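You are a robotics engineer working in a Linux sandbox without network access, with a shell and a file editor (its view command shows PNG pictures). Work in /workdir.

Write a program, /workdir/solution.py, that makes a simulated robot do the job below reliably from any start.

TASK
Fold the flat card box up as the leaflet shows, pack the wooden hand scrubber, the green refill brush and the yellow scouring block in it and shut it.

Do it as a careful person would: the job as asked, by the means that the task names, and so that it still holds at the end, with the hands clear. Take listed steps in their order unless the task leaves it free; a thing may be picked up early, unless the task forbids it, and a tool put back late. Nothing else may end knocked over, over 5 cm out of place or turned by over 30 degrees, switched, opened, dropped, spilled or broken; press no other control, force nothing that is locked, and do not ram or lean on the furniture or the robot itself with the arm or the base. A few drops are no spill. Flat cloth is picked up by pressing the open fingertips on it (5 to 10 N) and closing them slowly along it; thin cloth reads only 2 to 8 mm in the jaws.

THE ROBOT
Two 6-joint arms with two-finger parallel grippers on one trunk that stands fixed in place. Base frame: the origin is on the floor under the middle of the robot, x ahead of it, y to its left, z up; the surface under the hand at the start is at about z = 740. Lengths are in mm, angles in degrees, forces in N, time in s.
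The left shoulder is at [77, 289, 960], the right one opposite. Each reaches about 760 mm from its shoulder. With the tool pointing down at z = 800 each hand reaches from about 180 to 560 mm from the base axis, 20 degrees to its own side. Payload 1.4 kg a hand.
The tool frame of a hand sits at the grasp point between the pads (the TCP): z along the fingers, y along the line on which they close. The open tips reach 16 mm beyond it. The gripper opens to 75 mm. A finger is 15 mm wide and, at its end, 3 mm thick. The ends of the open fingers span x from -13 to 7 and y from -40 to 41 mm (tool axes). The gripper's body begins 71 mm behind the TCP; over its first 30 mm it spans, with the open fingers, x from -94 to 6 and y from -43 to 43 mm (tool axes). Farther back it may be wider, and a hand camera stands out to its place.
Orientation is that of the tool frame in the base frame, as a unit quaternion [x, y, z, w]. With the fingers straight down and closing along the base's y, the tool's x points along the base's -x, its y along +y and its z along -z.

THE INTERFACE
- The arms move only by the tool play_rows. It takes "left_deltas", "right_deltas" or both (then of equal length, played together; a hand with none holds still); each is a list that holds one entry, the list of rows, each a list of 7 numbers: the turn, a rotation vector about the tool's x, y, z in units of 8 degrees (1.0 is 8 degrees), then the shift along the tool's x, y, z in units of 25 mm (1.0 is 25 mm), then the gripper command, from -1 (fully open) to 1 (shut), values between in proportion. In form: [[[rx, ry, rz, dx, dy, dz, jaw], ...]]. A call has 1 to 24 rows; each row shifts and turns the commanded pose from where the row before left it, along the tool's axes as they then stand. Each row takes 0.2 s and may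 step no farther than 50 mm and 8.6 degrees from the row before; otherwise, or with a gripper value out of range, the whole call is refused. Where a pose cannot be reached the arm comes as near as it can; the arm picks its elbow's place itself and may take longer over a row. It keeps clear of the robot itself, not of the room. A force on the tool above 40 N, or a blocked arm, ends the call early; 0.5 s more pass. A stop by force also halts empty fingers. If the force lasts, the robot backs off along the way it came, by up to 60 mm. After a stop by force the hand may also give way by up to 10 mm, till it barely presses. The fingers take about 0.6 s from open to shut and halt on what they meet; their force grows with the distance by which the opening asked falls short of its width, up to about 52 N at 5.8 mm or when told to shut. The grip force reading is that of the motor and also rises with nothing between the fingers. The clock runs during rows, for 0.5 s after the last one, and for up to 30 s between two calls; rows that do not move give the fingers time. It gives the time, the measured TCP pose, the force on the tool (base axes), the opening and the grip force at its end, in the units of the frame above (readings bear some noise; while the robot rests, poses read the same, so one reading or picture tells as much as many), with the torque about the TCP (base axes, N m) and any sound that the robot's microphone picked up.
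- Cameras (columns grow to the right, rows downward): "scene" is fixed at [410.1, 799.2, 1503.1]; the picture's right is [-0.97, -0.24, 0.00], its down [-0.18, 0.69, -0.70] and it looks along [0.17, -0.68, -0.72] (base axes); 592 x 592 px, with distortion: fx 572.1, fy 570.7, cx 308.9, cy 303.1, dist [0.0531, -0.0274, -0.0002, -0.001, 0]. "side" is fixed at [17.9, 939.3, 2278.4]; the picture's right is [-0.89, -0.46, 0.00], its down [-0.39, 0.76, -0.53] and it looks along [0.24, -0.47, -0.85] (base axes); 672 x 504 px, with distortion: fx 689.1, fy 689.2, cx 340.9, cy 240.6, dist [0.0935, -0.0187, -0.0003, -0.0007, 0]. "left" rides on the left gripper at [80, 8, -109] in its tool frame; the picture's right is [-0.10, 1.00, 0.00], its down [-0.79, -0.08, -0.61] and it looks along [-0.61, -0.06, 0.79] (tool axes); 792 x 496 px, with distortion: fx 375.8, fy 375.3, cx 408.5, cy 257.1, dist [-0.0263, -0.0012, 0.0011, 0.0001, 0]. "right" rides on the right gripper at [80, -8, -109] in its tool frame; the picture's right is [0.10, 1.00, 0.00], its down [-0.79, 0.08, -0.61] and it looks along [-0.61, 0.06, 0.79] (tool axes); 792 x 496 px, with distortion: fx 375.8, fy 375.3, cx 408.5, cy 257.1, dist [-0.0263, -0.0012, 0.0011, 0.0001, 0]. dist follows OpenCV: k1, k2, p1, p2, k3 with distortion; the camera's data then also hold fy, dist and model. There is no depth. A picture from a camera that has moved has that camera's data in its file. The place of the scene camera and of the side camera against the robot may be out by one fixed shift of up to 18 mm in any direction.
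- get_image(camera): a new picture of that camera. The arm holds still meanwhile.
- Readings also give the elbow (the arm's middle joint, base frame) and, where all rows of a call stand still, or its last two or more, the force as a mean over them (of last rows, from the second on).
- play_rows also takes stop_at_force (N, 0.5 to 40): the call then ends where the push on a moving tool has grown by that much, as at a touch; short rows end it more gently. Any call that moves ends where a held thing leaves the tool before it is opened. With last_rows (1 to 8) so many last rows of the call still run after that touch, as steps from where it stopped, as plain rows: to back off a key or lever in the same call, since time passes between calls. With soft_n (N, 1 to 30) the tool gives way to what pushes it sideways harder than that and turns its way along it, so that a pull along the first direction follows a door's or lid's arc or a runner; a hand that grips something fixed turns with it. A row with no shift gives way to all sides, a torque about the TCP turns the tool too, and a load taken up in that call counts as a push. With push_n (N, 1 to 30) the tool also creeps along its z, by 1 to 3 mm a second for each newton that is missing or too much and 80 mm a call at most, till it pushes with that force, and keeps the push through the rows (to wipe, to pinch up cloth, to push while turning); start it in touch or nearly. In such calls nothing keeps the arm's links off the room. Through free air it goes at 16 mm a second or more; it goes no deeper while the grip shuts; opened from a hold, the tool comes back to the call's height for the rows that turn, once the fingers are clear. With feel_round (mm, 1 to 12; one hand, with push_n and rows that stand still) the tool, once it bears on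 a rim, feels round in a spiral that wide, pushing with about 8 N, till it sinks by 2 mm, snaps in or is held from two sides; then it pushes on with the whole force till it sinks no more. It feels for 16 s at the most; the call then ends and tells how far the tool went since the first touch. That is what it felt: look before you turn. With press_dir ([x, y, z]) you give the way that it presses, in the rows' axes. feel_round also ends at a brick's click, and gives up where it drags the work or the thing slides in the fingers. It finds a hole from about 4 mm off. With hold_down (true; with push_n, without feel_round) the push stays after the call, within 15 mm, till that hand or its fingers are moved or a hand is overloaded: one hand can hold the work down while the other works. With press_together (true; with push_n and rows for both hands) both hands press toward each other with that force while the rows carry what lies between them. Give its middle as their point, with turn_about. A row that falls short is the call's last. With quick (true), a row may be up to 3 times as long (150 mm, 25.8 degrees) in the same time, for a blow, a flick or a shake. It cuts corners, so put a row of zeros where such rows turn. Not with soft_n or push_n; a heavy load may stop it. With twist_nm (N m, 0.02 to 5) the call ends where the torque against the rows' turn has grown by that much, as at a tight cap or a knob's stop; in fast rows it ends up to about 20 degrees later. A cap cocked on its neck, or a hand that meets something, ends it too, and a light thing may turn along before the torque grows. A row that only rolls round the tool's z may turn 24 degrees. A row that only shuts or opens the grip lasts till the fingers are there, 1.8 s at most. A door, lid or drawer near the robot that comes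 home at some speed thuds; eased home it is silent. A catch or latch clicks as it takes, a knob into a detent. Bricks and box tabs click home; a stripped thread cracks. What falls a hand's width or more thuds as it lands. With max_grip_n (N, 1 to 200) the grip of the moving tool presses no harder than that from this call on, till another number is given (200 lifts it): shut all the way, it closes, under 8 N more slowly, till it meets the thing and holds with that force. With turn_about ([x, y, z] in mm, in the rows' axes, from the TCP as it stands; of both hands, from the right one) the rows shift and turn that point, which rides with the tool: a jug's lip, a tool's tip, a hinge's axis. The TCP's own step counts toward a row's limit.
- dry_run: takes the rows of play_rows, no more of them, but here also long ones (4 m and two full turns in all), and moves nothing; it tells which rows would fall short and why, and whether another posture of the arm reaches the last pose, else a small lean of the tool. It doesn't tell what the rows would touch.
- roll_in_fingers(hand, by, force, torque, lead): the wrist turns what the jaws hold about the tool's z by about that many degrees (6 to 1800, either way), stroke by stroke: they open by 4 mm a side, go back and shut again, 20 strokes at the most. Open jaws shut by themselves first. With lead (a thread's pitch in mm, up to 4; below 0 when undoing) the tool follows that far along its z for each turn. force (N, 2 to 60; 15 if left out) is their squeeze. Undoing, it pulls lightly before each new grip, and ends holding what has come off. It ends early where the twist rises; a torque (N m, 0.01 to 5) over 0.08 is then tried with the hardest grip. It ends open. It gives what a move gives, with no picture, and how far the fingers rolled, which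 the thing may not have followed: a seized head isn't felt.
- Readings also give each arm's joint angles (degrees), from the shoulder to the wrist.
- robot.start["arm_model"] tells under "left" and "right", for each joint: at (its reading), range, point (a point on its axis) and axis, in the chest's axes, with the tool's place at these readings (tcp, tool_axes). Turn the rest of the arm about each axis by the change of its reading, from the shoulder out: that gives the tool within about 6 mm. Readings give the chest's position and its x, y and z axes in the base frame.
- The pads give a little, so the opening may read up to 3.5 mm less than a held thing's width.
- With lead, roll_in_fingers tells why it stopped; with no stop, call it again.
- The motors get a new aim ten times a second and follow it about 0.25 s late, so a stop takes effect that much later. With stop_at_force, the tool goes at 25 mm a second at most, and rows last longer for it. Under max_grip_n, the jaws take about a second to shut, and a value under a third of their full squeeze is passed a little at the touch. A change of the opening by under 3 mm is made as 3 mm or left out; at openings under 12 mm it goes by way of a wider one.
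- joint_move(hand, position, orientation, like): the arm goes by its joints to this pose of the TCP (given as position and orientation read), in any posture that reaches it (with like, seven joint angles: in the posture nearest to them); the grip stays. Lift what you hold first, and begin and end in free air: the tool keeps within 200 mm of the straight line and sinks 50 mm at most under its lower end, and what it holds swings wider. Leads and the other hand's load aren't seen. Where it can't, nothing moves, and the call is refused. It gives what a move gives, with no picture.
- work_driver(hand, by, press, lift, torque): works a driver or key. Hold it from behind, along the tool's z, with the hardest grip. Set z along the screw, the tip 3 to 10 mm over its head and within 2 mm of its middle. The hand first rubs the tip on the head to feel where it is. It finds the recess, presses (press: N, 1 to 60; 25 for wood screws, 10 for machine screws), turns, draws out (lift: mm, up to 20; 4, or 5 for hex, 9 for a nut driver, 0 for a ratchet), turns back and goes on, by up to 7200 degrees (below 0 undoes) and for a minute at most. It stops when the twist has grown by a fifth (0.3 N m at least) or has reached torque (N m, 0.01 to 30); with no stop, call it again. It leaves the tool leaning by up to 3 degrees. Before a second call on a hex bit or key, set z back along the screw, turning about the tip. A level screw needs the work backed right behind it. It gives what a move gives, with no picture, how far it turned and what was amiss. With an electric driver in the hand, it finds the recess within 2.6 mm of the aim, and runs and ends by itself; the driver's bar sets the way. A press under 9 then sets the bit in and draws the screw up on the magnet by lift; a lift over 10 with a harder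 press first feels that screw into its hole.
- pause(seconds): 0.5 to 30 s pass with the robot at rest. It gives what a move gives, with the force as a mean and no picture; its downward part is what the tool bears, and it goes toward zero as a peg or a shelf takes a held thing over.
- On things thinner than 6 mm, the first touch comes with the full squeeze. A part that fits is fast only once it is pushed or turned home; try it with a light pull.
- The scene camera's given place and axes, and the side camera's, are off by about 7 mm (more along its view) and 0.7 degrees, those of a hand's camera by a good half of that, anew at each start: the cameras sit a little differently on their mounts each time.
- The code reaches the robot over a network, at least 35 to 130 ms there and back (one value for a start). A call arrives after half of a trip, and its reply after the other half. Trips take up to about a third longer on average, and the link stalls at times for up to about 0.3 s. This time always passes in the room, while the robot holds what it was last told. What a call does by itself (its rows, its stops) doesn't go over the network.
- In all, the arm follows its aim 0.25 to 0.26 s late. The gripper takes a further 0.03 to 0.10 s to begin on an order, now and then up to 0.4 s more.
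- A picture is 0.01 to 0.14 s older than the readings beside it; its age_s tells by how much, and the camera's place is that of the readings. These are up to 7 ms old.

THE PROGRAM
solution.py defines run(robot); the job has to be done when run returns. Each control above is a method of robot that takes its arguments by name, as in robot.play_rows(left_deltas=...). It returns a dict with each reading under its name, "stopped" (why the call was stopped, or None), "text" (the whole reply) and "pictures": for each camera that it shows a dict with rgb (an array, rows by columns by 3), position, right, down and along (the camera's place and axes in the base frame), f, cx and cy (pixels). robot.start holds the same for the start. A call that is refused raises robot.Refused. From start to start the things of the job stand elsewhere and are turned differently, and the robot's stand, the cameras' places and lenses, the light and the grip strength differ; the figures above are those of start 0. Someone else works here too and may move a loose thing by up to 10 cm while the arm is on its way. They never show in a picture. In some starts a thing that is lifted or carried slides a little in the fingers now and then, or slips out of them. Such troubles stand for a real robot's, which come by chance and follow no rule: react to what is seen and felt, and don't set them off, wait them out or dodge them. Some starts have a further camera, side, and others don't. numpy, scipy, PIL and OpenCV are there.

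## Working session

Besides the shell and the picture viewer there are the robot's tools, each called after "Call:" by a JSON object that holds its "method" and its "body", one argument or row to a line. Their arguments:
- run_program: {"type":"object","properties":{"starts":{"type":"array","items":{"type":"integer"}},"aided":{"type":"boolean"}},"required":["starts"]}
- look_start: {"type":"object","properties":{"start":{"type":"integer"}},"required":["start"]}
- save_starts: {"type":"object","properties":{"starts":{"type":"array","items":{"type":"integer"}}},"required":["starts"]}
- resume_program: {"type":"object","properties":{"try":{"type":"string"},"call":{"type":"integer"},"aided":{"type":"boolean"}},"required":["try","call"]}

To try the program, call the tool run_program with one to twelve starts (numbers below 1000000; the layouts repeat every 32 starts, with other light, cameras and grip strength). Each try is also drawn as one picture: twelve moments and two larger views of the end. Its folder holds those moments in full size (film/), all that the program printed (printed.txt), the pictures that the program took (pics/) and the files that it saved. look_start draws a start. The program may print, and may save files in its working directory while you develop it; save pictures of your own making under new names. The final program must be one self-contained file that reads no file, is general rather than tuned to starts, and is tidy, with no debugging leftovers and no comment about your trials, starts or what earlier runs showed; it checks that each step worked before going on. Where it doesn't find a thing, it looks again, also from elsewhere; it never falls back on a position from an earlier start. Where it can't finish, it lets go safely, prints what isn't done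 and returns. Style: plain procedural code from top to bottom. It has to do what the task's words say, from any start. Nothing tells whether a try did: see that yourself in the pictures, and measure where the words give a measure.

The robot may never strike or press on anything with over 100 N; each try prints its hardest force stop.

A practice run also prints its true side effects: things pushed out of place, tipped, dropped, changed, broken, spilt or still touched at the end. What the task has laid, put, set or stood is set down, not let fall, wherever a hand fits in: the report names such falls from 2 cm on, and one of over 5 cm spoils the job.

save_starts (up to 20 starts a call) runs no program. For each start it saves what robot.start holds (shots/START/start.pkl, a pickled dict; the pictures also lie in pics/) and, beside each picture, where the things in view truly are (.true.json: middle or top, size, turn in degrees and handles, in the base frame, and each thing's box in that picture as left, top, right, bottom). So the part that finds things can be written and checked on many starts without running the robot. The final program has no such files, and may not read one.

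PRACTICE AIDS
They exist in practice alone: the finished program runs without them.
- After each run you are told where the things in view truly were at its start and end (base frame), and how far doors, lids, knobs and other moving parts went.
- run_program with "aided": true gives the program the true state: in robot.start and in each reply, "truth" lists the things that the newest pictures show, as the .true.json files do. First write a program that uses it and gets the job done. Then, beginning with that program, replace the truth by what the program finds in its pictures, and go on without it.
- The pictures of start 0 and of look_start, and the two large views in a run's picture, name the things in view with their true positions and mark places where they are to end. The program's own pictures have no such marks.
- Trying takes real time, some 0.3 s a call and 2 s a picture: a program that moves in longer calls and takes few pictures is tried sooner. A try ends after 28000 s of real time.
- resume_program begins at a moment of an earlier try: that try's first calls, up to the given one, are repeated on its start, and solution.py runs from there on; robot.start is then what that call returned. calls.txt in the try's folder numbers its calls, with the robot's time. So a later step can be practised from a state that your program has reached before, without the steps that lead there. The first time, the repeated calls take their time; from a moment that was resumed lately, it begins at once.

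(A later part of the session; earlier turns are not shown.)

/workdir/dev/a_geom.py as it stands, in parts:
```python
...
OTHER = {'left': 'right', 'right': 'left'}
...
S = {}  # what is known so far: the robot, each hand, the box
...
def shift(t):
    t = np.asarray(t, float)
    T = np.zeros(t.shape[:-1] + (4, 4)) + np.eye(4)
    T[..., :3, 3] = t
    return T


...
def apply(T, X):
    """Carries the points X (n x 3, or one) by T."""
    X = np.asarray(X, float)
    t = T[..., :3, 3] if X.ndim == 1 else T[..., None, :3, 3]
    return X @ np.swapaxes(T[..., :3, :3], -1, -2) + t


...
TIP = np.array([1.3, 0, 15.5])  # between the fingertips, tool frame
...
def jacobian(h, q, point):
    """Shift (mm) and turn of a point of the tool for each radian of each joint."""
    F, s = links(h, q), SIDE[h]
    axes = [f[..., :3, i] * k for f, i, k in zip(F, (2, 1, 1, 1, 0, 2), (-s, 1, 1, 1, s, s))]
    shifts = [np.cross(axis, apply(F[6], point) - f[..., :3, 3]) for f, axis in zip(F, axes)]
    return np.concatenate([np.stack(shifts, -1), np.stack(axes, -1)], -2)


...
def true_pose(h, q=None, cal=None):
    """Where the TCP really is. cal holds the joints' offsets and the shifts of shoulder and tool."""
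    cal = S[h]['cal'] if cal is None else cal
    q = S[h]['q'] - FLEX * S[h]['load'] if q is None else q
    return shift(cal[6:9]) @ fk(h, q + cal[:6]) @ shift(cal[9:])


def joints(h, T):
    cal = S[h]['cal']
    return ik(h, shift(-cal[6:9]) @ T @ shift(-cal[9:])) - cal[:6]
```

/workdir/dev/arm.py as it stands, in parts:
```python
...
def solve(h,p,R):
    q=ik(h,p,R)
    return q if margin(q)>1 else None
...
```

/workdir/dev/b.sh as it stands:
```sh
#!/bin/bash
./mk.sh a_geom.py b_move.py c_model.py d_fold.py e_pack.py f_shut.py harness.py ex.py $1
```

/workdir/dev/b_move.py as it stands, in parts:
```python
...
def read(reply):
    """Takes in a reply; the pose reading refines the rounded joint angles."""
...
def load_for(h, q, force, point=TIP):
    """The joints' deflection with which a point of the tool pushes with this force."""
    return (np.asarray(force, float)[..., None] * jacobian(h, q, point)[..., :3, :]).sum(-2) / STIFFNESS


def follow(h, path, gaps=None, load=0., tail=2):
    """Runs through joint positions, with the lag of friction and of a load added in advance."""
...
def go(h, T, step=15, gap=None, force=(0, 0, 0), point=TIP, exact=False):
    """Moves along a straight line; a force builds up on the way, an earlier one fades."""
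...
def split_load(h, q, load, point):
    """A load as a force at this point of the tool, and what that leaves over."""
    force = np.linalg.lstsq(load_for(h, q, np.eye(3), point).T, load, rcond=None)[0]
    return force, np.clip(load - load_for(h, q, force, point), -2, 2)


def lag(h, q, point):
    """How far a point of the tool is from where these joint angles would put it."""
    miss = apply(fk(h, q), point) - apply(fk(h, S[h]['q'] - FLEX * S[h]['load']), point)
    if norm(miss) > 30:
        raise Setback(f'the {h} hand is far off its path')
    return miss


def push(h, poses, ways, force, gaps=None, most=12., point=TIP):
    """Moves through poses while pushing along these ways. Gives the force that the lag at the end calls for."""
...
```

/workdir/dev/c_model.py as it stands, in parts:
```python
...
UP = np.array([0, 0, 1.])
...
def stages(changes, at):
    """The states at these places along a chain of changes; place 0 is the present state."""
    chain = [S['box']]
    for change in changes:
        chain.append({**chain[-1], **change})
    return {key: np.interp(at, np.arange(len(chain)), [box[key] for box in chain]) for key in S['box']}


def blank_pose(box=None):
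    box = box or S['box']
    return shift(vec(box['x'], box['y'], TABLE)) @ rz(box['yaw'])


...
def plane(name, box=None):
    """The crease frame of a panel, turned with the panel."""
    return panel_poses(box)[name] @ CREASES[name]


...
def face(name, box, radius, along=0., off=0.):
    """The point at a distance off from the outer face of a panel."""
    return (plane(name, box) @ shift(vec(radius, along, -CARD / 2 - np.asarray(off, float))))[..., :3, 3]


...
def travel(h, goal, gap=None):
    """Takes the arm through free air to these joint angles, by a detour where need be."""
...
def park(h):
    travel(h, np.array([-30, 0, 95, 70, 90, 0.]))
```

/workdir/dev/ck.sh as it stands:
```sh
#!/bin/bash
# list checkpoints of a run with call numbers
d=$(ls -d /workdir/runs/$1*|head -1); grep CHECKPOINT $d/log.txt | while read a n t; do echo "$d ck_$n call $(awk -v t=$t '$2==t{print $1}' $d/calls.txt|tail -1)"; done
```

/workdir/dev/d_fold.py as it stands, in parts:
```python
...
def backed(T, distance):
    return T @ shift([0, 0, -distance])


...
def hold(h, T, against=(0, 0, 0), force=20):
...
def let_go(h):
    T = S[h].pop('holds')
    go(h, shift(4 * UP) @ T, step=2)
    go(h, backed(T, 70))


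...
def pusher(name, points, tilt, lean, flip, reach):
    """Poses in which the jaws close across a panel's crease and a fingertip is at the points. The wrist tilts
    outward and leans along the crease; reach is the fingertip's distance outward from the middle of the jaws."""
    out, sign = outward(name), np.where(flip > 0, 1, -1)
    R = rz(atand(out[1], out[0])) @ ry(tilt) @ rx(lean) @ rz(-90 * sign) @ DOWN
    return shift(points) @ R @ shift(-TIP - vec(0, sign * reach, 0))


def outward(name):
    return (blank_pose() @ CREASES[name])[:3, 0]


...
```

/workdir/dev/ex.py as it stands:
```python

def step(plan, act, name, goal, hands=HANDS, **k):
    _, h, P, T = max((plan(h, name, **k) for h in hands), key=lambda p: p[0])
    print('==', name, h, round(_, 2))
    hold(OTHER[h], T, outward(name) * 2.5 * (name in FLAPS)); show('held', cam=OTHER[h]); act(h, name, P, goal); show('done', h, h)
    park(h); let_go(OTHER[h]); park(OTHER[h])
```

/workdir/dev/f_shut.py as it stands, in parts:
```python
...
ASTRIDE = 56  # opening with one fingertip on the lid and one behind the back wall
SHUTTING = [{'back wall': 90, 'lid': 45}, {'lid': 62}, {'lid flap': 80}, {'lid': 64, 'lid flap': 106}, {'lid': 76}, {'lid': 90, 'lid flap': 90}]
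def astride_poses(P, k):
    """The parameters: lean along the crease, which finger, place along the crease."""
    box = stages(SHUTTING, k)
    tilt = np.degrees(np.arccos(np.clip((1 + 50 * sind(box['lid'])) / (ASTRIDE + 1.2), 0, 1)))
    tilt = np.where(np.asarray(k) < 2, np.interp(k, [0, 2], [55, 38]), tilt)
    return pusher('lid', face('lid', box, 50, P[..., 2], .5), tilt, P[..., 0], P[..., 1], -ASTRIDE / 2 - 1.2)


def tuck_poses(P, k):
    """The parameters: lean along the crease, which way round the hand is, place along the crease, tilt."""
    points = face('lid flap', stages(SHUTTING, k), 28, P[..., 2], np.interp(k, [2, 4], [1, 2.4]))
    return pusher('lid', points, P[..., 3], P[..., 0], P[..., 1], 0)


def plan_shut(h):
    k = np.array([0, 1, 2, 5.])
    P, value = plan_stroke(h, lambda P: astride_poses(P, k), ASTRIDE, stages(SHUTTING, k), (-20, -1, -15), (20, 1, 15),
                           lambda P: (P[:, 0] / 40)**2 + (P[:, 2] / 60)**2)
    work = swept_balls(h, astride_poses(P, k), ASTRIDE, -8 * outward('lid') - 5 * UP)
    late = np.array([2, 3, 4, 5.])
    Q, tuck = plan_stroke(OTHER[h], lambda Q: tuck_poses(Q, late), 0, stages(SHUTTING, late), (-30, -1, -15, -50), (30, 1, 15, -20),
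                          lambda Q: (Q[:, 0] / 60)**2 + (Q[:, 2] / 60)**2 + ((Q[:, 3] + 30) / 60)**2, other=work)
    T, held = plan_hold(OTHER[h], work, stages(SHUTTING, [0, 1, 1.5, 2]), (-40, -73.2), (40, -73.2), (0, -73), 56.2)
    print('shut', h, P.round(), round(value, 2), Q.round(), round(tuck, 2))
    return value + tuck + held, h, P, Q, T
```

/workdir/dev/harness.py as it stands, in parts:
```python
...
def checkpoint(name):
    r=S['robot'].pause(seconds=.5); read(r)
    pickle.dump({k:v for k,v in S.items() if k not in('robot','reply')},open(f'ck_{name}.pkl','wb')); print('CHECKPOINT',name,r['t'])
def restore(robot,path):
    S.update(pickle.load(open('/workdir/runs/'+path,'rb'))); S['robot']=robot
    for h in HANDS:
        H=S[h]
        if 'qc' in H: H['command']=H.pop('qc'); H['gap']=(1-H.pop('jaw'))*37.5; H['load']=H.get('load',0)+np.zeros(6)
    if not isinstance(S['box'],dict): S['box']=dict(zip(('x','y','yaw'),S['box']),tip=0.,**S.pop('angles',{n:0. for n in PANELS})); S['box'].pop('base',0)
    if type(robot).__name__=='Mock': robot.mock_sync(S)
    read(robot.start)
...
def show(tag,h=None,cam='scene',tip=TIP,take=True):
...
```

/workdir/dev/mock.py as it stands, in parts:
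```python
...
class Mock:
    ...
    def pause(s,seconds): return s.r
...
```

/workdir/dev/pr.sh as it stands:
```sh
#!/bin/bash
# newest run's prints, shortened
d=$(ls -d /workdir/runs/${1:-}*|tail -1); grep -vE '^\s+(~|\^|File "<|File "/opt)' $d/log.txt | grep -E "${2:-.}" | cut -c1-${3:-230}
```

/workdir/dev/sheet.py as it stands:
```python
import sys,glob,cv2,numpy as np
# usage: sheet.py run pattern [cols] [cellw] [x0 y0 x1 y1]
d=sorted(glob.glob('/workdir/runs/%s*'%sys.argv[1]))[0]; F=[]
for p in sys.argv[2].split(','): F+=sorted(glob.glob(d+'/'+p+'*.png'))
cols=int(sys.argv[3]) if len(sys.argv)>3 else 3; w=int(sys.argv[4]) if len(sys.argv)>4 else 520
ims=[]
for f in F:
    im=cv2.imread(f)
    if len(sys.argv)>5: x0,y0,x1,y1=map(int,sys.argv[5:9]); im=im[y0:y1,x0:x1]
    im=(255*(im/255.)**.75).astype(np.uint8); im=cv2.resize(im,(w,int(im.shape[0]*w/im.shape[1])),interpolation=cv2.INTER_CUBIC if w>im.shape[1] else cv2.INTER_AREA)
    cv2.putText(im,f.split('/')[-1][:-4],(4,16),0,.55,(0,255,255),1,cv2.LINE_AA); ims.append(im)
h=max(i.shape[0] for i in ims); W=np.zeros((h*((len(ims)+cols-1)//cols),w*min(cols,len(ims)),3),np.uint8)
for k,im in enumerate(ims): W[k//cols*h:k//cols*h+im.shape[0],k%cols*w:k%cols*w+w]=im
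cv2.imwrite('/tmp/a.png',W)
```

```bash
cd /workdir/dev && cat >> f_shut.py <<'E'


def lower_lid(h, P):
    finger = TIP - [0, (ASTRIDE / 2 + 1.2) * np.sign(P[1]), 0]
    start = astride_poses(P, 0)
    behind = shift(-15 * plane('lid')[:3, 2]) @ start
    travel(h, joints(h, backed(behind, 40)), ASTRIDE)
    go(h, behind, exact=True)
    go(h, start, step=5)
    force = 1
    for k in np.linspace(0, 2, 25)[1:].reshape(-1, 4):
        force = push(h, astride_poses(P, k), plane('lid', stages(SHUTTING, k))[:, :3, 2], force, most=9, point=finger)
        show('k%.1f %.1fN' % (k[-1], force), h, 'side', finger, take=False)
    return force
E
cat > e24.py <<'E'

def run(robot):
    restore(robot, '049_start12/ck_packed.pkl')
    _, h, P, Q, T = plan_shut('left')
    hold(OTHER[h], T); show('held', OTHER[h], OTHER[h])
    S['force'] = lower_lid(h, P); S['plan'] = h, P, Q
    show('lowered', h, h, take=False)
    let_go(OTHER[h]); show('let go', h, OTHER[h], take=False); checkpoint('astride')
E
./b.sh e24.py && OPENBLAS_NUM_THREADS=1 python3 mock.py 12 2>&1 | tail -30
```

```text
hold right [  3. -45. -60.  -6. -73.] -0.34
shut left [-5.  1.  1.] -0.02 [  0.   0.  -0. -30.] -0.0
held box [370, 119, 741] -96.0 t0  tip [ -40.  -140.3  -30.8] F [-0.5 -0.3 -0.2]
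k0.3 0.2N box [370, 119, 741] -96.0 t0  tip [ -1.7 106.8  95.5] F [ 0.2 -0.1 -0.4]
k0.7 0.0N box [370, 119, 741] -96.0 t0  tip [-1.4 74.  98.9] F [ 0.2 -0.1 -0.4]
k1.0 0.0N box [370, 119, 741] -96.0 t0  tip [-1.3 42.4 91.1] F [ 0.2 -0.1 -0.4]
k1.3 0.0N box [370, 119, 741] -96.0 t0  tip [-1.3 39.  87.6] F [ 0.2 -0.1 -0.4]
k1.7 0.0N box [370, 119, 741] -96.0 t0  tip [-1.3 35.9 83.8] F [ 0.2 -0.1 -0.4]
k2.0 0.0N box [370, 119, 741] -96.0 t0  tip [-1.3 33.2 79.6] F [ 0.2 -0.1 -0.4]
lowered box [370, 119, 741] -96.0 t0  tip [-1.3 56.2 61.7] F [ 0.2 -0.1 -0.4]
let go box [370, 119, 741] -96.0 t0  tip [-1.3 56.2 61.7] F [ 0.2 -0.1 -0.4]
CHECKPOINT astride 0.0
calls 24 rows 177
```

Call:
{"method": "resume_program", "body": {
  "try": "049_start12",
  "call": 923,
  "aided": true
}}

```text
start 12: the program ran to its end; ended at 1501 s after 37 calls; force stops 0; side effects: order box lid is still touched; picture: runs/050_start12/film.png
truly, at the start (base frame, mm): flat card box middle [370.0, 119.0, 741.0], turned -96.0 degrees; wooden hand scrubber middle [410.0, -338.0, 754.0], turned 14.0 degrees; flat card box inside top [372.0, 119.0, 743.0], turned -96.0 degrees; green refill brush middle [397.0, -254.0, 754.0], turned -170.0 degrees; yellow scouring block middle [379.0, -171.0, 754.0], turned 7.0 degrees; flat card box right front ear middle [255.0, 7.0, 741.0], turned to -0.0 degrees (shut 90.0, open 0.0); flat card box front wall middle [267.0, 130.0, 741.0], turned to -0.0 degrees (shut 90.0, open 0.0); flat card box right side middle [357.0, -3.0, 741.0], turned to 0.0 degrees (shut 90.0, open 0.0); flat card box wall top middle [237.0, 133.0, 741.0], turned to -0.0 degrees (shut 90.0, open 0.0); flat card box inner wall middle [208.0, 136.0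, 741.0], turned to -0.0 degrees (shut 90.0, open 0.0); flat card box right back ear middle [459.0, -14.0, 741.0], turned to 0.0 degrees (shut 90.0, open 0.0); grey order tray middle [395.0, -254.0, 746.0], turned 10.0 degrees; flat card box left front ear middle [281.0, 252.0, 741.0], turned to -0.0 degrees (shut 90.0, open 0.0); flat card box back wall middle [473.0, 108.0, 741.0], turned to -0.0 degrees (shut 90.0, open 0.0); flat card box left side middle [383.0, 242.0, 741.0], turned to 0.0 degrees (shut 90.0, open 0.0); flat card box left back ear middle [485.0, 231.0, 741.0], turned to 0.0 degrees (shut 90.0, open 0.0)
truly, at the end (base frame, mm): flat card box middle [366.0, 96.0, 741.0], turned -11.0 degrees; flat card box back wall middle [380.0, 171.0, 768.0], turned to 90.5 degrees (shut 90.0, open 0.0); flat card box lid flap middle [352.0, 25.0, 853.0], turned to 45.3 degrees (shut 90.0, open 0.0); flat card box lid middle [368.0, 108.0, 827.0], turned to 62.2 degrees (shut 90.0, open 0.0); flat card box wall top middle [352.0, 24.0, 795.0], turned to 85.3 degrees (shut 90.0, open 0.0); flat card box front wall middle [351.0, 21.0, 768.0], turned to 89.5 degrees (shut 90.0, open 0.0); flat card box inner wall middle [353.0, 28.0, 769.0], turned to 93.9 degrees (shut 90.0, open 0.0); flat card box left lid wing middle [275.0, 114.0, 811.0], turned to 89.1 degrees (shut 90.0, open 0.0); flat card box right lid wing middle [456.0, 79.0, 811.0], turned to 89.3 degrees (shut 90.0, open 0.0); flat card box left side middle [271.0, 114.0, 768.0], turned to 90.9 degrees (shut 90.0, open 0.0); flat card box right side middle [461.0, 78.0, 768.0], turned to 89.4 degrees (shut 90.0, open 0.0); grey order tray middle [394.0, -256.0, 746.0], turned 11.0 degrees
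truly, parts that move: flat card box right front ear turns from 90 (shut) to 0 (open) degrees: -0 at the start, -0 to -0 on the way, -0 at the end; flat card box front wall turns from 90 (shut) to 0 (open) degrees: -0 at the start, -0 to 90.4 on the way, 89.5 at the end; flat card box right side turns from 90 (shut) to 0 (open) degrees: 0 at the start, 0 to 89.4 on the way, 89.4 at the end; flat card box wall top turns from 90 (shut) to 0 (open) degrees: -0 at the start, -0 to 85.4 on the way, 85.3 at the end; flat card box inner wall turns from 90 (shut) to 0 (open) degrees: -0 at the start, -0 to 93.9 on the way, 93.9 at the end; flat card box right back ear turns from 90 (shut) to 0 (open) degrees: 0 at the start, 0 to 90 on the way, 90 at the end; flat card box left front ear turns from 90 (shut) to 0 (open) degrees: -0 at the start, -0 to -0 on the way, -0 at the end; flat card box back wall turns from 90 (shut) to 0 (open) degrees: -0 at the start, -0 to 90.5 on the way, 90.5 at the end
```

```bash
cd /workdir/dev && ./pr.sh 050; ./ck.sh 050; python3 sheet.py 050 s00,s07,s08 3 520; cp /tmp/a.png /tmp/b.png; python3 sheet.py 050 s01,s02,s03,s04,s05,s06 3 520 260 200 520 400; python3 -c "
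import cv2,numpy as np
cv2.imwrite('/tmp/a.png',np.vstack([cv2.imread('/tmp/a.png'),cv2.imread('/tmp/b.png')]))"
```

```text
hold right [  3. -45. -60.  -6. -73.] -0.34
shut left [-5.  1.  1.] -0.02 [  0.   0.  -0. -30.] -0.0
held box [368, 102, 741] -8.0 t0 LS=91 RS=89 RB=87 FW=90 WT=85 IW=94 LID=30 FL=45 LW=88 RW=89 tip [ -23.  -103.8    8. ] F [ 0.5  0.3 14.9]
k0.3 0.8N box [368, 102, 741] -8.0 t0 RS=89 RB=87 FW=90 WT=85 IW=94 BW=57 LID=34 FL=45 RW=89 tip [ -0.  108.1  95.5] F [-0.9  0.7 -1.5]
k0.7 0.8N box [365, 87, 741] -7.0 t0 RS=89 RB=88 FW=90 WT=85 IW=94 BW=66 LID=37 FL=45 RW=89 tip [-1.8 74.9 97.5] F [ 2.6  0.6 -1.1]
k1.0 0.6N box [363, 74, 741] -7.0 t0 RS=89 RB=89 FW=90 WT=85 IW=94 BW=77 LID=41 FL=45 RW=89 tip [-3.5 42.9 90.3] F [ 3.9  2.  -1.6]
k1.3 1.2N box [363, 74, 741] -7.0 t0 RS=89 RB=89 FW=90 WT=85 IW=94 BW=77 LID=45 FL=45 RW=89 tip [-3.3 39.5 88.1] F [-0.7  2.4  1.8]
k1.7 1.8N box [363, 74, 741] -7.0 t0 RS=89 RB=89 FW=90 WT=85 IW=94 BW=80 LID=50 FL=45 RW=89 tip [-2.3 35.8 83.1] F [-3.8  0.3  3.1]
k2.0 2.4N box [363, 74, 741] -7.0 t0 RS=89 RB=89 FW=90 WT=85 IW=94 BW=82 LID=53 FL=45 RW=89 tip [-1.6 32.5 78.7] F [-4.5  0.9  4.5]
lowered box [363, 74, 741] -7.0 t0 RS=89 RB=89 FW=90 WT=85 IW=94 BW=82 LID=53 FL=45 RW=89 tip [-1.8 55.4 60.6] F [-4.5  0.9  4.5]
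let go box [366, 96, 741] -11.0 t0 LS=91 RS=89 FW=90 WT=85 IW=94 BW=90 LID=62 FL=45 RW=89 tip [ 1.4 59.6 56.2] F [-2.7  0.7  2.2]
CHECKPOINT astride 1500.6
/workdir/runs/050_start12 ck_astride call 960
```

View /tmp/a.png

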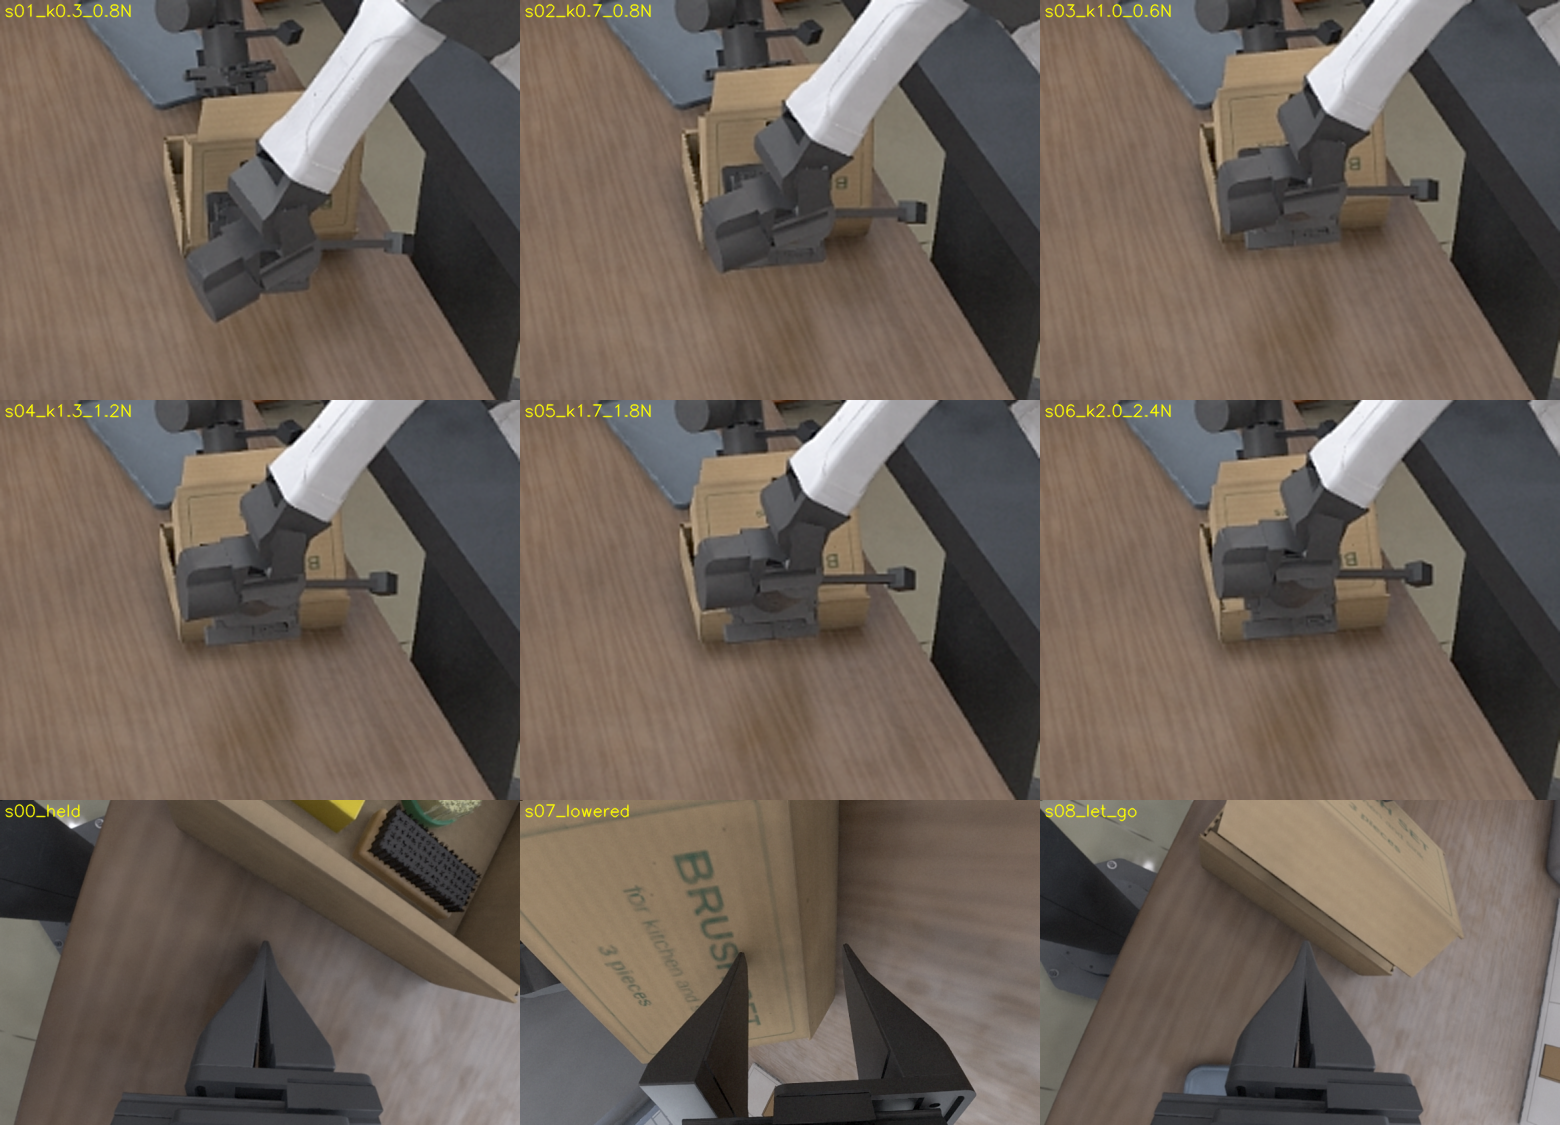

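```bash
cd /workdir/dev
python3 - <<'E'
s=open('/workdir/dev/f_shut.py').read()
s=s.replace("(-40, -73.2), (40, -73.2), (0, -73), 56.2)","(-10, -86), (10, -86), (0, -86), 0)")
s+='''

def tuck_flap(h, P, Q):
    g, out = OTHER[h], outward('lid')
    finger = TIP - [0, (ASTRIDE / 2 + 1.2) * np.sign(P[1]), 0]
    start = tuck_poses(Q, 2)
    travel(g, joints(g, backed(start, 50)), 0)
    go(g, backed(start, 5), exact=True)
    force, (backing, _) = 0, split_load(h, S[h]['q'], S[h]['load'], finger)
    for k in np.linspace(2, 5, 37)[1:].reshape(-1, 3):
        slid = shift(out * (out @ (apply(true_pose(h), finger) - apply(astride_poses(P, k[0]), finger))))
        ways = -plane('lid', stages(SHUTTING, k))[:, :3, 0]
        before, force = force, push(g, slid @ tuck_poses(Q, k), ways, force, most=11)
        path = joints(h, astride_poses(P, k))
        backing = backing - (force - before) * (ways[-1] @ out) * out
        follow(h, path, load=load_for(h, path, backing, finger), tail=1)
        give = np.radians(jacobian(h, path[-1], finger)[:3] @ load_for(h, path[-1], np.eye(3), finger).T)
        backing = backing + .5 * np.linalg.solve(give, lag(h, path[-1], finger))
        show('k%.2f %.1fN' % (k[-1], force), g, g, take=False)
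        show('   back %s' % (blank_pose()[:3, :3].T @ backing), h, None, finger)
'''
open('/workdir/dev/f_shut.py','w').write(s)
E
cat > e24.py <<'E'

def run(robot):
    restore(robot, '049_start12/ck_packed.pkl')
    _, h, P, Q, T = plan_shut('left')
    hold(OTHER[h], T, force=14); show('held', OTHER[h], OTHER[h])
    S['force'] = lower_lid(h, P); S['plan'] = h, P, Q
    show('lowered', h, h, take=False)
    let_go(OTHER[h]); show('let go', h, OTHER[h], take=False); checkpoint('astride')
    tuck_flap(h, P, Q); checkpoint('tucked')
E
./b.sh e24.py && OPENBLAS_NUM_THREADS=1 python3 mock.py 12 2>&1 | tail -8
```

```text
k4.50 0.0N box [370, 119, 741] -96.0 t0  tip [  0.  -63.3  75.6] F [-0.5 -0.3 -0.2]
   back [-0. -0.  0.] tip [-1.3 30.  73.4] F [ 0.2 -0.1 -0.4]
k4.75 0.0N box [370, 119, 741] -96.0 t0  tip [  0.  -64.3  68.3] F [-0.5 -0.3 -0.2]
   back [-0.  0.  0.] tip [-1.3 29.2 70.9] F [ 0.2 -0.1 -0.4]
k5.00 0.0N box [370, 119, 741] -96.0 t0  tip [  0.  -64.8  60.9] F [-0.5 -0.3 -0.2]
   back [-0.  0.  0.] tip [-1.3 28.4 68.4] F [ 0.2 -0.1 -0.4]
CHECKPOINT tucked 0.0
calls 61 rows 275
```

Call:
{"method": "resume_program", "body": {
  "try": "049_start12",
  "call": 923,
  "aided": true
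}}

```text
start 12: the program ran to its end; ended at 1546 s after 88 calls; force stops 0; side effects: order box back is still touched; order box lid is still touched; order box flap is still touched; picture: runs/051_start12/film.png
truly, at the start (base frame, mm): flat card box middle [370.0, 119.0, 741.0], turned -96.0 degrees; wooden hand scrubber middle [410.0, -338.0, 754.0], turned 14.0 degrees; flat card box inside top [372.0, 119.0, 743.0], turned -96.0 degrees; green refill brush middle [397.0, -254.0, 754.0], turned -170.0 degrees; yellow scouring block middle [379.0, -171.0, 754.0], turned 7.0 degrees; flat card box right front ear middle [255.0, 7.0, 741.0], turned to -0.0 degrees (shut 90.0, open 0.0); flat card box front wall middle [267.0, 130.0, 741.0], turned to -0.0 degrees (shut 90.0, open 0.0); flat card box right side middle [357.0, -3.0, 741.0], turned to 0.0 degrees (shut 90.0, open 0.0); flat card box wall top middle [237.0, 133.0, 741.0], turned to -0.0 degrees (shut 90.0, open 0.0); flat card box inner wall middle [208.0, 136.0, 741.0], turned to -0.0 degrees (shut 90.0, open 0.0); flat card box right back ear middle [459.0, -14.0, 741.0], turned to 0.0 degrees (shut 90.0, open 0.0); grey order tray middle [395.0, -254.0, 746.0], turned 10.0 degrees; flat card box left front ear middle [281.0, 252.0, 741.0], turned to -0.0 degrees (shut 90.0, open 0.0); flat card box back wall middle [473.0, 108.0, 741.0], turned to -0.0 degrees (shut 90.0, open 0.0); flat card box left side middle [383.0, 242.0, 741.0], turned to 0.0 degrees (shut 90.0, open 0.0); flat card box left back ear middle [485.0, 231.0, 741.0], turned to 0.0 degrees (shut 90.0, open 0.0)
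truly, at the end (base frame, mm): flat card box middle [367.0, 98.0, 741.0], turned -7.0 degrees; wooden hand scrubber middle [399.0, 70.0, 753.0], turned -7.0 degrees; flat card box lid flap middle [360.0, 39.0, 812.0], turned to 100.1 degrees (shut 90.0, open 0.0); flat card box wall top middle [358.0, 25.0, 795.0], turned to 85.4 degrees (shut 90.0, open 0.0); flat card box back wall middle [378.0, 176.0, 768.0], turned to 86.2 degrees (shut 90.0, open 0.0); flat card box inner wall middle [358.0, 29.0, 769.0], turned to 93.8 degrees (shut 90.0, open 0.0); flat card box front wall middle [357.0, 22.0, 768.0], turned to 89.5 degrees (shut 90.0, open 0.0); flat card box lid middle [369.0, 109.0, 814.0], turned to 77.6 degrees (shut 90.0, open 0.0); flat card box left lid wing middle [276.0, 112.0, 796.0], turned to 88.9 degrees (shut 90.0, open 0.0); flat card box right lid wing middle [459.0, 88.0, 796.0], turned to 88.7 degrees (shut 90.0, open 0.0); flat card box left side middle [272.0, 110.0, 768.0], turned to 90.9 degrees (shut 90.0, open 0.0); flat card box right side middle [463.0, 85.0, 768.0], turned to 89.4 degrees (shut 90.0, open 0.0); grey order tray middle [395.0, -254.0, 746.0], turned 10.0 degrees
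truly, parts that move: flat card box right front ear turns from 90 (shut) to 0 (open) degrees: -0 at the start, -0 to -0 on the way, -0 at the end; flat card box front wall turns from 90 (shut) to 0 (open) degrees: -0 at the start, -0 to 89.5 on the way, 89.5 at the end; flat card box right side turns from 90 (shut) to 0 (open) degrees: 0 at the start, 0 to 89.4 on the way, 89.4 at the end; flat card box wall top turns from 90 (shut) to 0 (open) degrees: -0 at the start, -0 to 85.4 on the way, 85.4 at the end; flat card box inner wall turns from 90 (shut) to 0 (open) degrees: -0 at the start, -0 to 93.8 on the way, 93.8 at the end; flat card box right back ear turns from 90 (shut) to 0 (open) degrees: 0 at the start, 0 to 89.5 on the way, 89.5 at the end; flat card box left front ear turns from 90 (shut) to 0 (open) degrees: -0 at the start, -0 to -0 on the way, -0 at the end; flat card box back wall turns from 90 (shut) to 0 (open) degrees: -0 at the start, -0 to 89.2 on the way, 86.2 at the end
```

```bash
cd /workdir/dev && ./pr.sh 051; ./ck.sh 051; python3 sheet.py 051 s09,s1,s2 4 400
```

```text
hold right [  3. -24. -32.  -2. -86.] -0.91
shut left [-5.  1.  1.] -0.02 [  0.   0.  -0. -30.] -0.0
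held box [368, 102, 741] -8.0 t0 LS=91 RS=89 RB=87 FW=90 WT=85 IW=94 BW=39 LID=30 FL=45 LW=88 tip [ -1.7 -87.4   2.5] F [ 0.4 -2.8 19.6]
k0.3 0.7N box [368, 102, 741] -8.0 t0 RS=89 RB=87 FW=90 WT=85 IW=94 BW=58 LID=34 FL=45 RW=89 tip [ -2.2 107.1  94.6] F [-2.8  0.  -1.1]
k0.7 0.9N box [366, 91, 741] -7.0 t0 RS=89 RB=88 FW=90 WT=85 IW=94 BW=68 LID=37 FL=45 RW=89 tip [-3.2 74.9 98.6] F [-4.  -0.2  1. ]
k1.0 1.0N box [366, 91, 741] -7.0 t0 RS=89 RB=89 FW=90 WT=85 IW=94 BW=84 LID=45 FL=45 RW=89 tip [-3.7 42.9 90.6] F [ 1.4  1.8 -0.7]
k1.3 1.5N box [366, 91, 741] -8.0 t0 RS=89 RB=89 FW=90 WT=85 IW=94 BW=85 LID=49 FL=45 RW=89 tip [-2.7 38.4 88.1] F [-4.   0.9  3.4]
k1.7 2.1N box [366, 91, 741] -8.0 t0 RS=89 RB=89 FW=90 WT=85 IW=94 BW=87 LID=54 FL=45 RW=89 tip [-2.3 33.7 84. ] F [-4.1  0.4  3.7]
k2.0 2.8N box [366, 91, 741] -8.0 t0 RS=89 RB=90 FW=90 WT=85 IW=94 BW=89 LID=56 FL=45 RW=89 tip [-2.3 31.1 81.6] F [-4.1 -0.7  2.8]
lowered box [366, 91, 741] -8.0 t0 RS=89 RB=90 FW=90 WT=85 IW=94 BW=89 LID=56 FL=45 RW=89 tip [-2.3 54.  63.4] F [-4.1 -0.7  2.8]
let go box [366, 91, 741] -8.0 t0 RS=89 FW=90 WT=85 IW=94 BW=89 LID=56 FL=45 RW=89 tip [-2.2 54.5 62.5] F [-3.   0.1  3.1]
CHECKPOINT astride 1492.7
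k2.25 0.5N box [366, 91, 741] -8.0 t0 RS=89 FW=90 WT=85 IW=94 BW=85 LID=66 FL=58 RW=89 tip [ -1.1 -78.8 110.4] F [-2.  -3.5  3. ]
   back [-0.  -1.8 -2.1] tip [-1.2 34.8 77.1] F [0.5 0.8 0.2]
k2.50 1.1N box [367, 93, 741] -7.0 t0 RS=89 FW=90 WT=85 IW=94 BW=84 LID=67 FL=63 RW=89 tip [ -0.4 -75.4 106.8] F [ 2.4 -1.1  0. ]
   back [-0.  -2.3 -1.8] tip [-1.5 33.8 77.6] F [ 1.5  0.7 -2. ]
k2.75 1.3N box [367, 97, 741] -7.0 t0 RS=89 FW=90 WT=85 IW=94 BW=84 LID=68 FL=63 RW=89 tip [ -0.7 -72.  104.3] F [-2.  -5.2  1.2]
   back [ 0.  -2.4 -1.7] tip [-2.1 33.  79.1] F [0.6 1.4 0.3]
k3.00 1.7N box [367, 97, 741] -7.0 t0 RS=89 FW=90 WT=85 IW=94 BW=85 LID=69 FL=66 RW=89 tip [ -0.5 -71.  100.6] F [-0.  -2.8  1.2]
   back [ 0.1 -2.5 -1.6] tip [-2.1 32.6 79.1] F [ 2.6  1.1 -1.8]
k3.25 2.3N box [367, 98, 741] -7.0 t0 RS=89 FW=90 WT=85 IW=94 BW=85 LID=69 FL=72 RW=89 tip [ -1.  -69.3  98.4] F [-0.2 -4.   3.3]
   back [ 0.1 -2.9 -1.4] tip [-1.8 32.7 78.7] F [ 3.3  2.7 -0.4]
k3.50 2.7N box [367, 98, 741] -7.0 t0 RS=89 FW=90 WT=85 IW=94 BW=85 LID=70 FL=79 RW=89 tip [ -0.6 -67.6  93.6] F [-2.3 -5.7  0.3]
   back [ 0.1 -3.3 -1.4] tip [-1.8 32.6 78.5] F [ 4.   2.4 -0.7]
k3.75 3.3N box [367, 98, 741] -7.0 t0 RS=89 FW=90 WT=85 IW=94 BW=85 LID=70 FL=85 RW=89 tip [ -1.1 -65.2  90.6] F [-3.2 -7.2  2.7]
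   back [ 0.2 -3.7 -1.3] tip [-2.  32.3 78.1] F [ 3.5  3.4 -0.2]
k4.00 3.8N box [367, 98, 741] -7.0 t0 RS=89 FW=90 WT=85 IW=94 BW=85 LID=70 FL=92 RW=89 tip [ -0.9 -62.3  88.7] F [-3.7 -7.5  2.1]
   back [ 0.2 -4.  -1.1] tip [-1.8 31.8 77.4] F [2.7 5.2 0.1]
k4.25 3.6N box [367, 98, 741] -7.0 t0 RS=89 FW=90 WT=85 IW=94 BW=85 LID=72 FL=97 RW=89 tip [ -1.2 -63.   81.6] F [-3.9 -4.3  1. ]
   back [ 0.2 -3.7 -1. ] tip [-2.  30.6 75.8] F [3.  4.8 1.3]
k4.50 3.3N box [367, 98, 741] -7.0 t0 RS=89 FW=90 WT=85 IW=94 BW=86 LID=72 FL=100 RW=89 tip [ -0.4 -63.5  74.5] F [ 2.2  0.  -0.5]
   back [ 0.3 -3.4 -1.1] tip [-2.  29.6 73.8] F [ 3.2  4.6 -0.5]
k4.75 3.2N box [367, 98, 741] -7.0 t0 RS=89 FW=90 WT=85 IW=94 BW=86 LID=75 FL=100 RW=89 tip [ -0.6 -64.8  66.8] F [-1.9 -2.5  1.6]
   back [ 0.3 -3.2 -1.2] tip [-1.9 28.3 71.8] F [-2.9  2.9  1.4]
k5.00 3.0N box [367, 98, 741] -7.0 t0 RS=89 FW=90 WT=85 IW=94 BW=86 LID=78 FL=100 RW=89 tip [ -0.5 -65.2  60.4] F [ 0.  -0.1  0.6]
   back [ 0.3 -3.  -1.4] tip [-1.6 27.5 69.5] F [3.2 4.9 0.1]
CHECKPOINT tucked 1546.0
/workdir/runs/051_start12 ck_astride call 958
/workdir/runs/051_start12 ck_tucked call 1011
```

View /tmp/a.png

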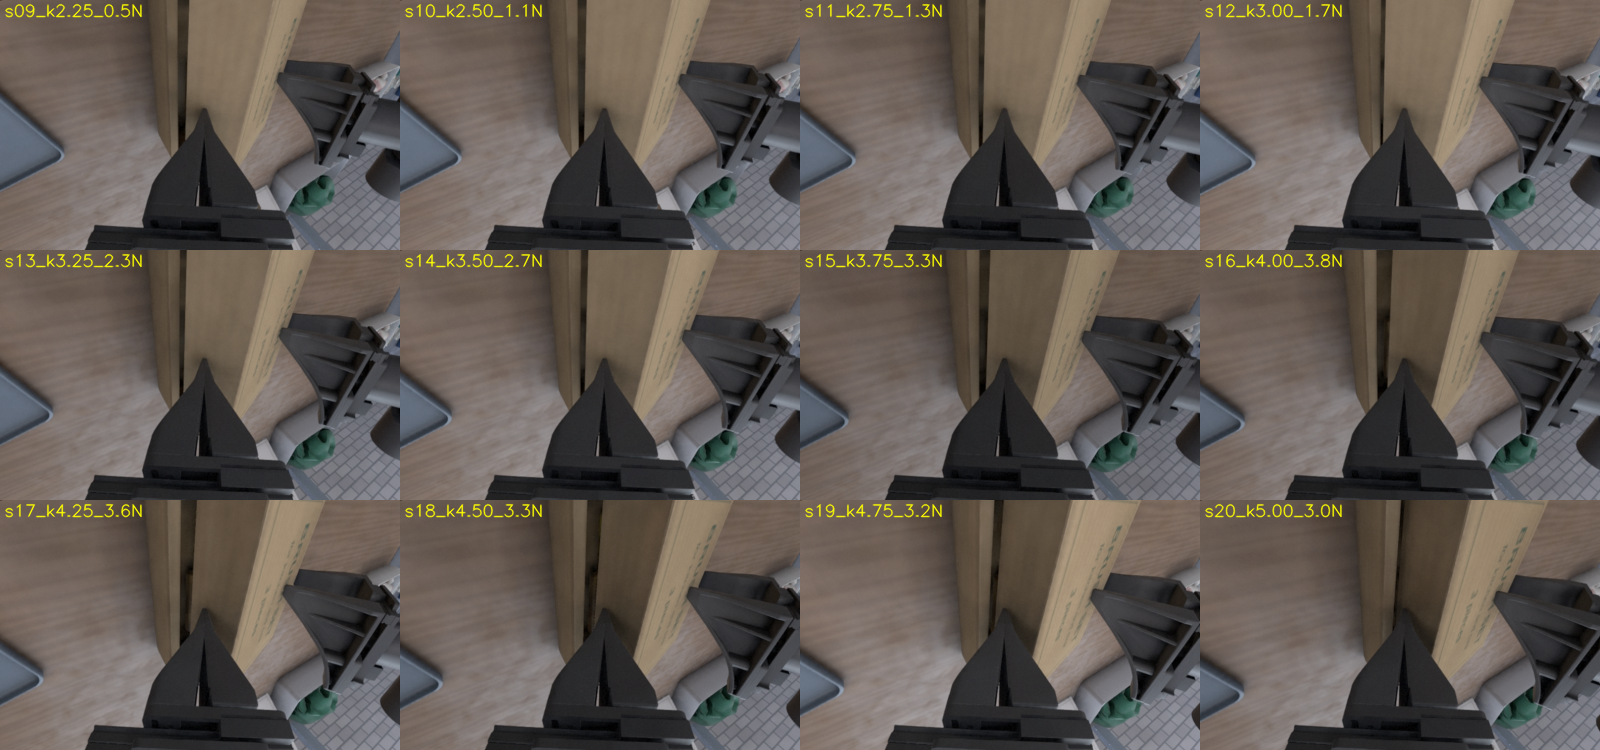

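```bash
cd /workdir/dev
cat > e25.py <<'E'

def run(robot):
    restore(robot, '051_start12/ck_tucked.pkl')
    h, P, Q = S['plan']; g = OTHER[h]; out = outward('lid')
    finger = TIP - [0, (ASTRIDE / 2 + 1.2) * np.sign(P[1]), 0]
    backing, _ = split_load(h, S[h]['q'], S[h]['load'], finger)
    path = joints(h, astride_poses(P, np.array([5.1, 5.2])))
    follow(h, path, load=load_for(h, path, -5 * UP - 2 * out, finger)); show('pressing', h, g, finger, take=False)
    go(g, shift(-10 * out + 10 * UP) @ true_pose(g), step=4); show('released', g, g, take=False)
    go(g, shift(70 * UP) @ true_pose(g))
    force = 5
    for k in np.linspace(5.2, 6, 9)[1:].reshape(-1, 2):
        force = push(h, astride_poses(P, k), plane('lid', stages(SHUTTING, k))[:, :3, 2], force, most=12, point=finger)
        show('k%.1f %.1fN' % (k[-1], force), h, g, finger, take=False)
    T = pusher('lid', face('lid', stages(SHUTTING, 6), 120, 0), -8, Q[0], Q[1], 0)
    go(g, shift(35 * UP) @ T); 
    for f in (3, 8, 15):
        go(g, T, step=4, force=-f * UP); show('press %d' % f, g, g, take=False)
    go(h, backed(true_pose(h), 50)); show('left off', g, g, take=False)
    go(g, shift(50 * UP) @ T, step=5); show('off', g, g, take=False)
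    park(h); park(g)
    for i in range(3):
        robot.pause(seconds=20); show('later', cam='side')
    checkpoint('shut')
E
./b.sh e25.py && OPENBLAS_NUM_THREADS=1 python3 mock.py 12 2>&1 | tail -3
```

```text
later box [370, 119, 741] -96.0 t0 
CHECKPOINT shut 0.0
calls 21 rows 140
```

Call:
{"method": "resume_program", "body": {
  "try": "051_start12",
  "call": 1011,
  "aided": true
}}

```text
start 12: the program ran to its end; ended at 1649 s after 38 calls; force stops 0; side effects: none; picture: runs/052_start12/film.png
truly, at the start (base frame, mm): flat card box middle [370.0, 119.0, 741.0], turned -96.0 degrees; wooden hand scrubber middle [410.0, -338.0, 754.0], turned 14.0 degrees; flat card box inside top [372.0, 119.0, 743.0], turned -96.0 degrees; green refill brush middle [397.0, -254.0, 754.0], turned -170.0 degrees; yellow scouring block middle [379.0, -171.0, 754.0], turned 7.0 degrees; flat card box right front ear middle [255.0, 7.0, 741.0], turned to -0.0 degrees (shut 90.0, open 0.0); flat card box front wall middle [267.0, 130.0, 741.0], turned to -0.0 degrees (shut 90.0, open 0.0); flat card box right side middle [357.0, -3.0, 741.0], turned to 0.0 degrees (shut 90.0, open 0.0); flat card box wall top middle [237.0, 133.0, 741.0], turned to -0.0 degrees (shut 90.0, open 0.0); flat card box inner wall middle [208.0, 136.0, 741.0], turned to -0.0 degrees (shut 90.0, open 0.0); flat card box right back ear middle [459.0, -14.0, 741.0], turned to 0.0 degrees (shut 90.0, open 0.0); grey order tray middle [395.0, -254.0, 746.0], turned 10.0 degrees; flat card box left front ear middle [281.0, 252.0, 741.0], turned to -0.0 degrees (shut 90.0, open 0.0); flat card box back wall middle [473.0, 108.0, 741.0], turned to -0.0 degrees (shut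 90.0, open 0.0); flat card box left side middle [383.0, 242.0, 741.0], turned to 0.0 degrees (shut 90.0, open 0.0); flat card box left back ear middle [485.0, 231.0, 741.0], turned to 0.0 degrees (shut 90.0, open 0.0)
truly, at the end (base frame, mm): grey order tray middle [395.0, -254.0, 746.0], turned 10.0 degrees; flat card box back wall middle [377.0, 175.0, 768.0], turned to 87.8 degrees (shut 90.0, open 0.0); tea towel middle [591.0, 582.0, 760.0], its own corners [[704.0, 507.0, 769.0], [704.0, 656.0, 745.0], [490.0, 656.0, 745.0], [482.0, 511.0, 764.0]], 25% lying open; white towel tub middle [593.0, 580.0, 765.0], turned -90.0 degrees; flat card box lid middle [368.0, 105.0, 791.0], turned to 94.9 degrees (shut 90.0, open 0.0); flat card box left side middle [272.0, 110.0, 768.0], turned to 90.8 degrees (shut 90.0, open 0.0)
truly, parts that move: flat card box right front ear turns from 90 (shut) to 0 (open) degrees: -0 at the start, -0 to -0 on the way, -0 at the end; flat card box front wall turns from 90 (shut) to 0 (open) degrees: -0 at the start, -0 to 89.5 on the way, 89.5 at the end; flat card box right side turns from 90 (shut) to 0 (open) degrees: 0 at the start, 0 to 89.7 on the way, 89.7 at the end; flat card box wall top turns from 90 (shut) to 0 (open) degrees: -0 at the start, -0 to 85.4 on the way, 85.4 at the end; flat card box inner wall turns from 90 (shut) to 0 (open) degrees: -0 at the start, -0 to 93.8 on the way, 93.8 at the end; flat card box right back ear turns from 90 (shut) to 0 (open) degrees: 0 at the start, 0 to 89.6 on the way, 89.5 at the end; flat card box left front ear turns from 90 (shut) to 0 (open) degrees: -0 at the start, -0 to -0 on the way, -0 at the end; flat card box back wall turns from 90 (shut) to 0 (open) degrees: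 -0 at the start, -0 to 87.8 on the way, 87.8 at the end
```

```bash
cd /workdir/dev && ./pr.sh 052; ./ck.sh 052; python3 sheet.py 052 s0,s10,s13 4 400
```

```text
pressing box [367, 98, 741] -7.0 t0 LS=91 RS=89 RB=89 FW=90 WT=85 IW=94 BW=86 LID=81 FL=97 LW=89 RW=89 tip [-1.7 26.8 66.9] F [1.2 1.8 5.8]
released box [367, 98, 741] -7.0 t0 LS=91 RS=89 RB=89 FW=90 WT=85 IW=94 BW=87 LID=81 FL=93 LW=89 RW=88 tip [ -2.4 -78.3  65.9] F [ 2.9  3.6 -2. ]
k5.4 3.8N box [367, 98, 741] -7.0 t0 LS=91 RS=89 RB=89 FW=90 WT=85 IW=94 BW=87 LID=88 FL=91 LW=88 RW=88 tip [-1.2 27.9 60.1] F [ 2.4 -0.4  0.5]
k5.6 3.2N box [367, 98, 741] -7.0 t0 LS=91 RS=89 RB=89 FW=90 WT=85 IW=94 BW=87 LID=88 FL=91 LW=88 RW=88 tip [-1.9 26.3 59.8] F [ 3.2 -1.   0.4]
k5.8 3.5N box [367, 98, 741] -7.0 t0 LS=91 RS=89 RB=89 FW=90 WT=85 IW=94 BW=88 LID=92 FL=88 LW=88 RW=88 tip [-2.2 26.  56.2] F [ 0.4 -0.5  3.7]
k6.0 3.4N box [367, 98, 741] -7.0 t0 LS=91 RS=89 RB=90 FW=90 WT=85 IW=94 BW=88 LID=93 FL=87 LW=88 RW=88 tip [-1.9 25.8 55.2] F [-3.2 -0.1  2.3]
press 3 box [367, 98, 741] -7.0 t0 LS=91 RS=90 RB=90 FW=90 WT=85 IW=94 BW=88 LID=95 FL=85 LW=88 RW=88 tip [ -1.9 -50.   50. ] F [-0.5 -1.1  4.5]
press 8 box [367, 98, 741] -7.0 t0 LS=91 RS=90 RB=90 FW=90 WT=85 IW=94 BW=88 LID=95 FL=85 LW=88 RW=88 tip [ -1.5 -48.8  52.3] F [-1.4 -1.   3.3]
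press 15 box [367, 98, 741] -7.0 t0 LS=91 RS=90 RB=90 FW=90 WT=85 IW=94 BW=88 LID=95 FL=85 LW=88 RW=88 tip [ -1.8 -47.9  52.8] F [-3.4 -4.3 10.3]
left off box [367, 98, 741] -7.0 t0 LS=91 RS=90 RB=90 FW=90 WT=85 IW=94 BW=88 LID=95 FL=85 LW=88 RW=88 tip [ -1.8 -47.9  52.8] F [-2.7 -3.4 10.4]
off box [367, 98, 741] -8.0 t0 LS=91 RS=90 RB=90 FW=90 WT=85 IW=94 BW=88 LID=95 FL=85 LW=88 RW=88 tip [ -1.1 -45.3 103.3] F [-0.2 -0.1 -2.2]
later box [367, 98, 741] -8.0 t0 LS=91 BW=88 LID=95 MOVED [367.  98.  -8.   0.]
later box [367, 98, 741] -8.0 t0 LS=91 BW=88 LID=95
later box [367, 98, 741] -8.0 t0 LS=91 BW=88 LID=95
CHECKPOINT shut 1648.8
/workdir/runs/052_start12 ck_shut call 1049
```

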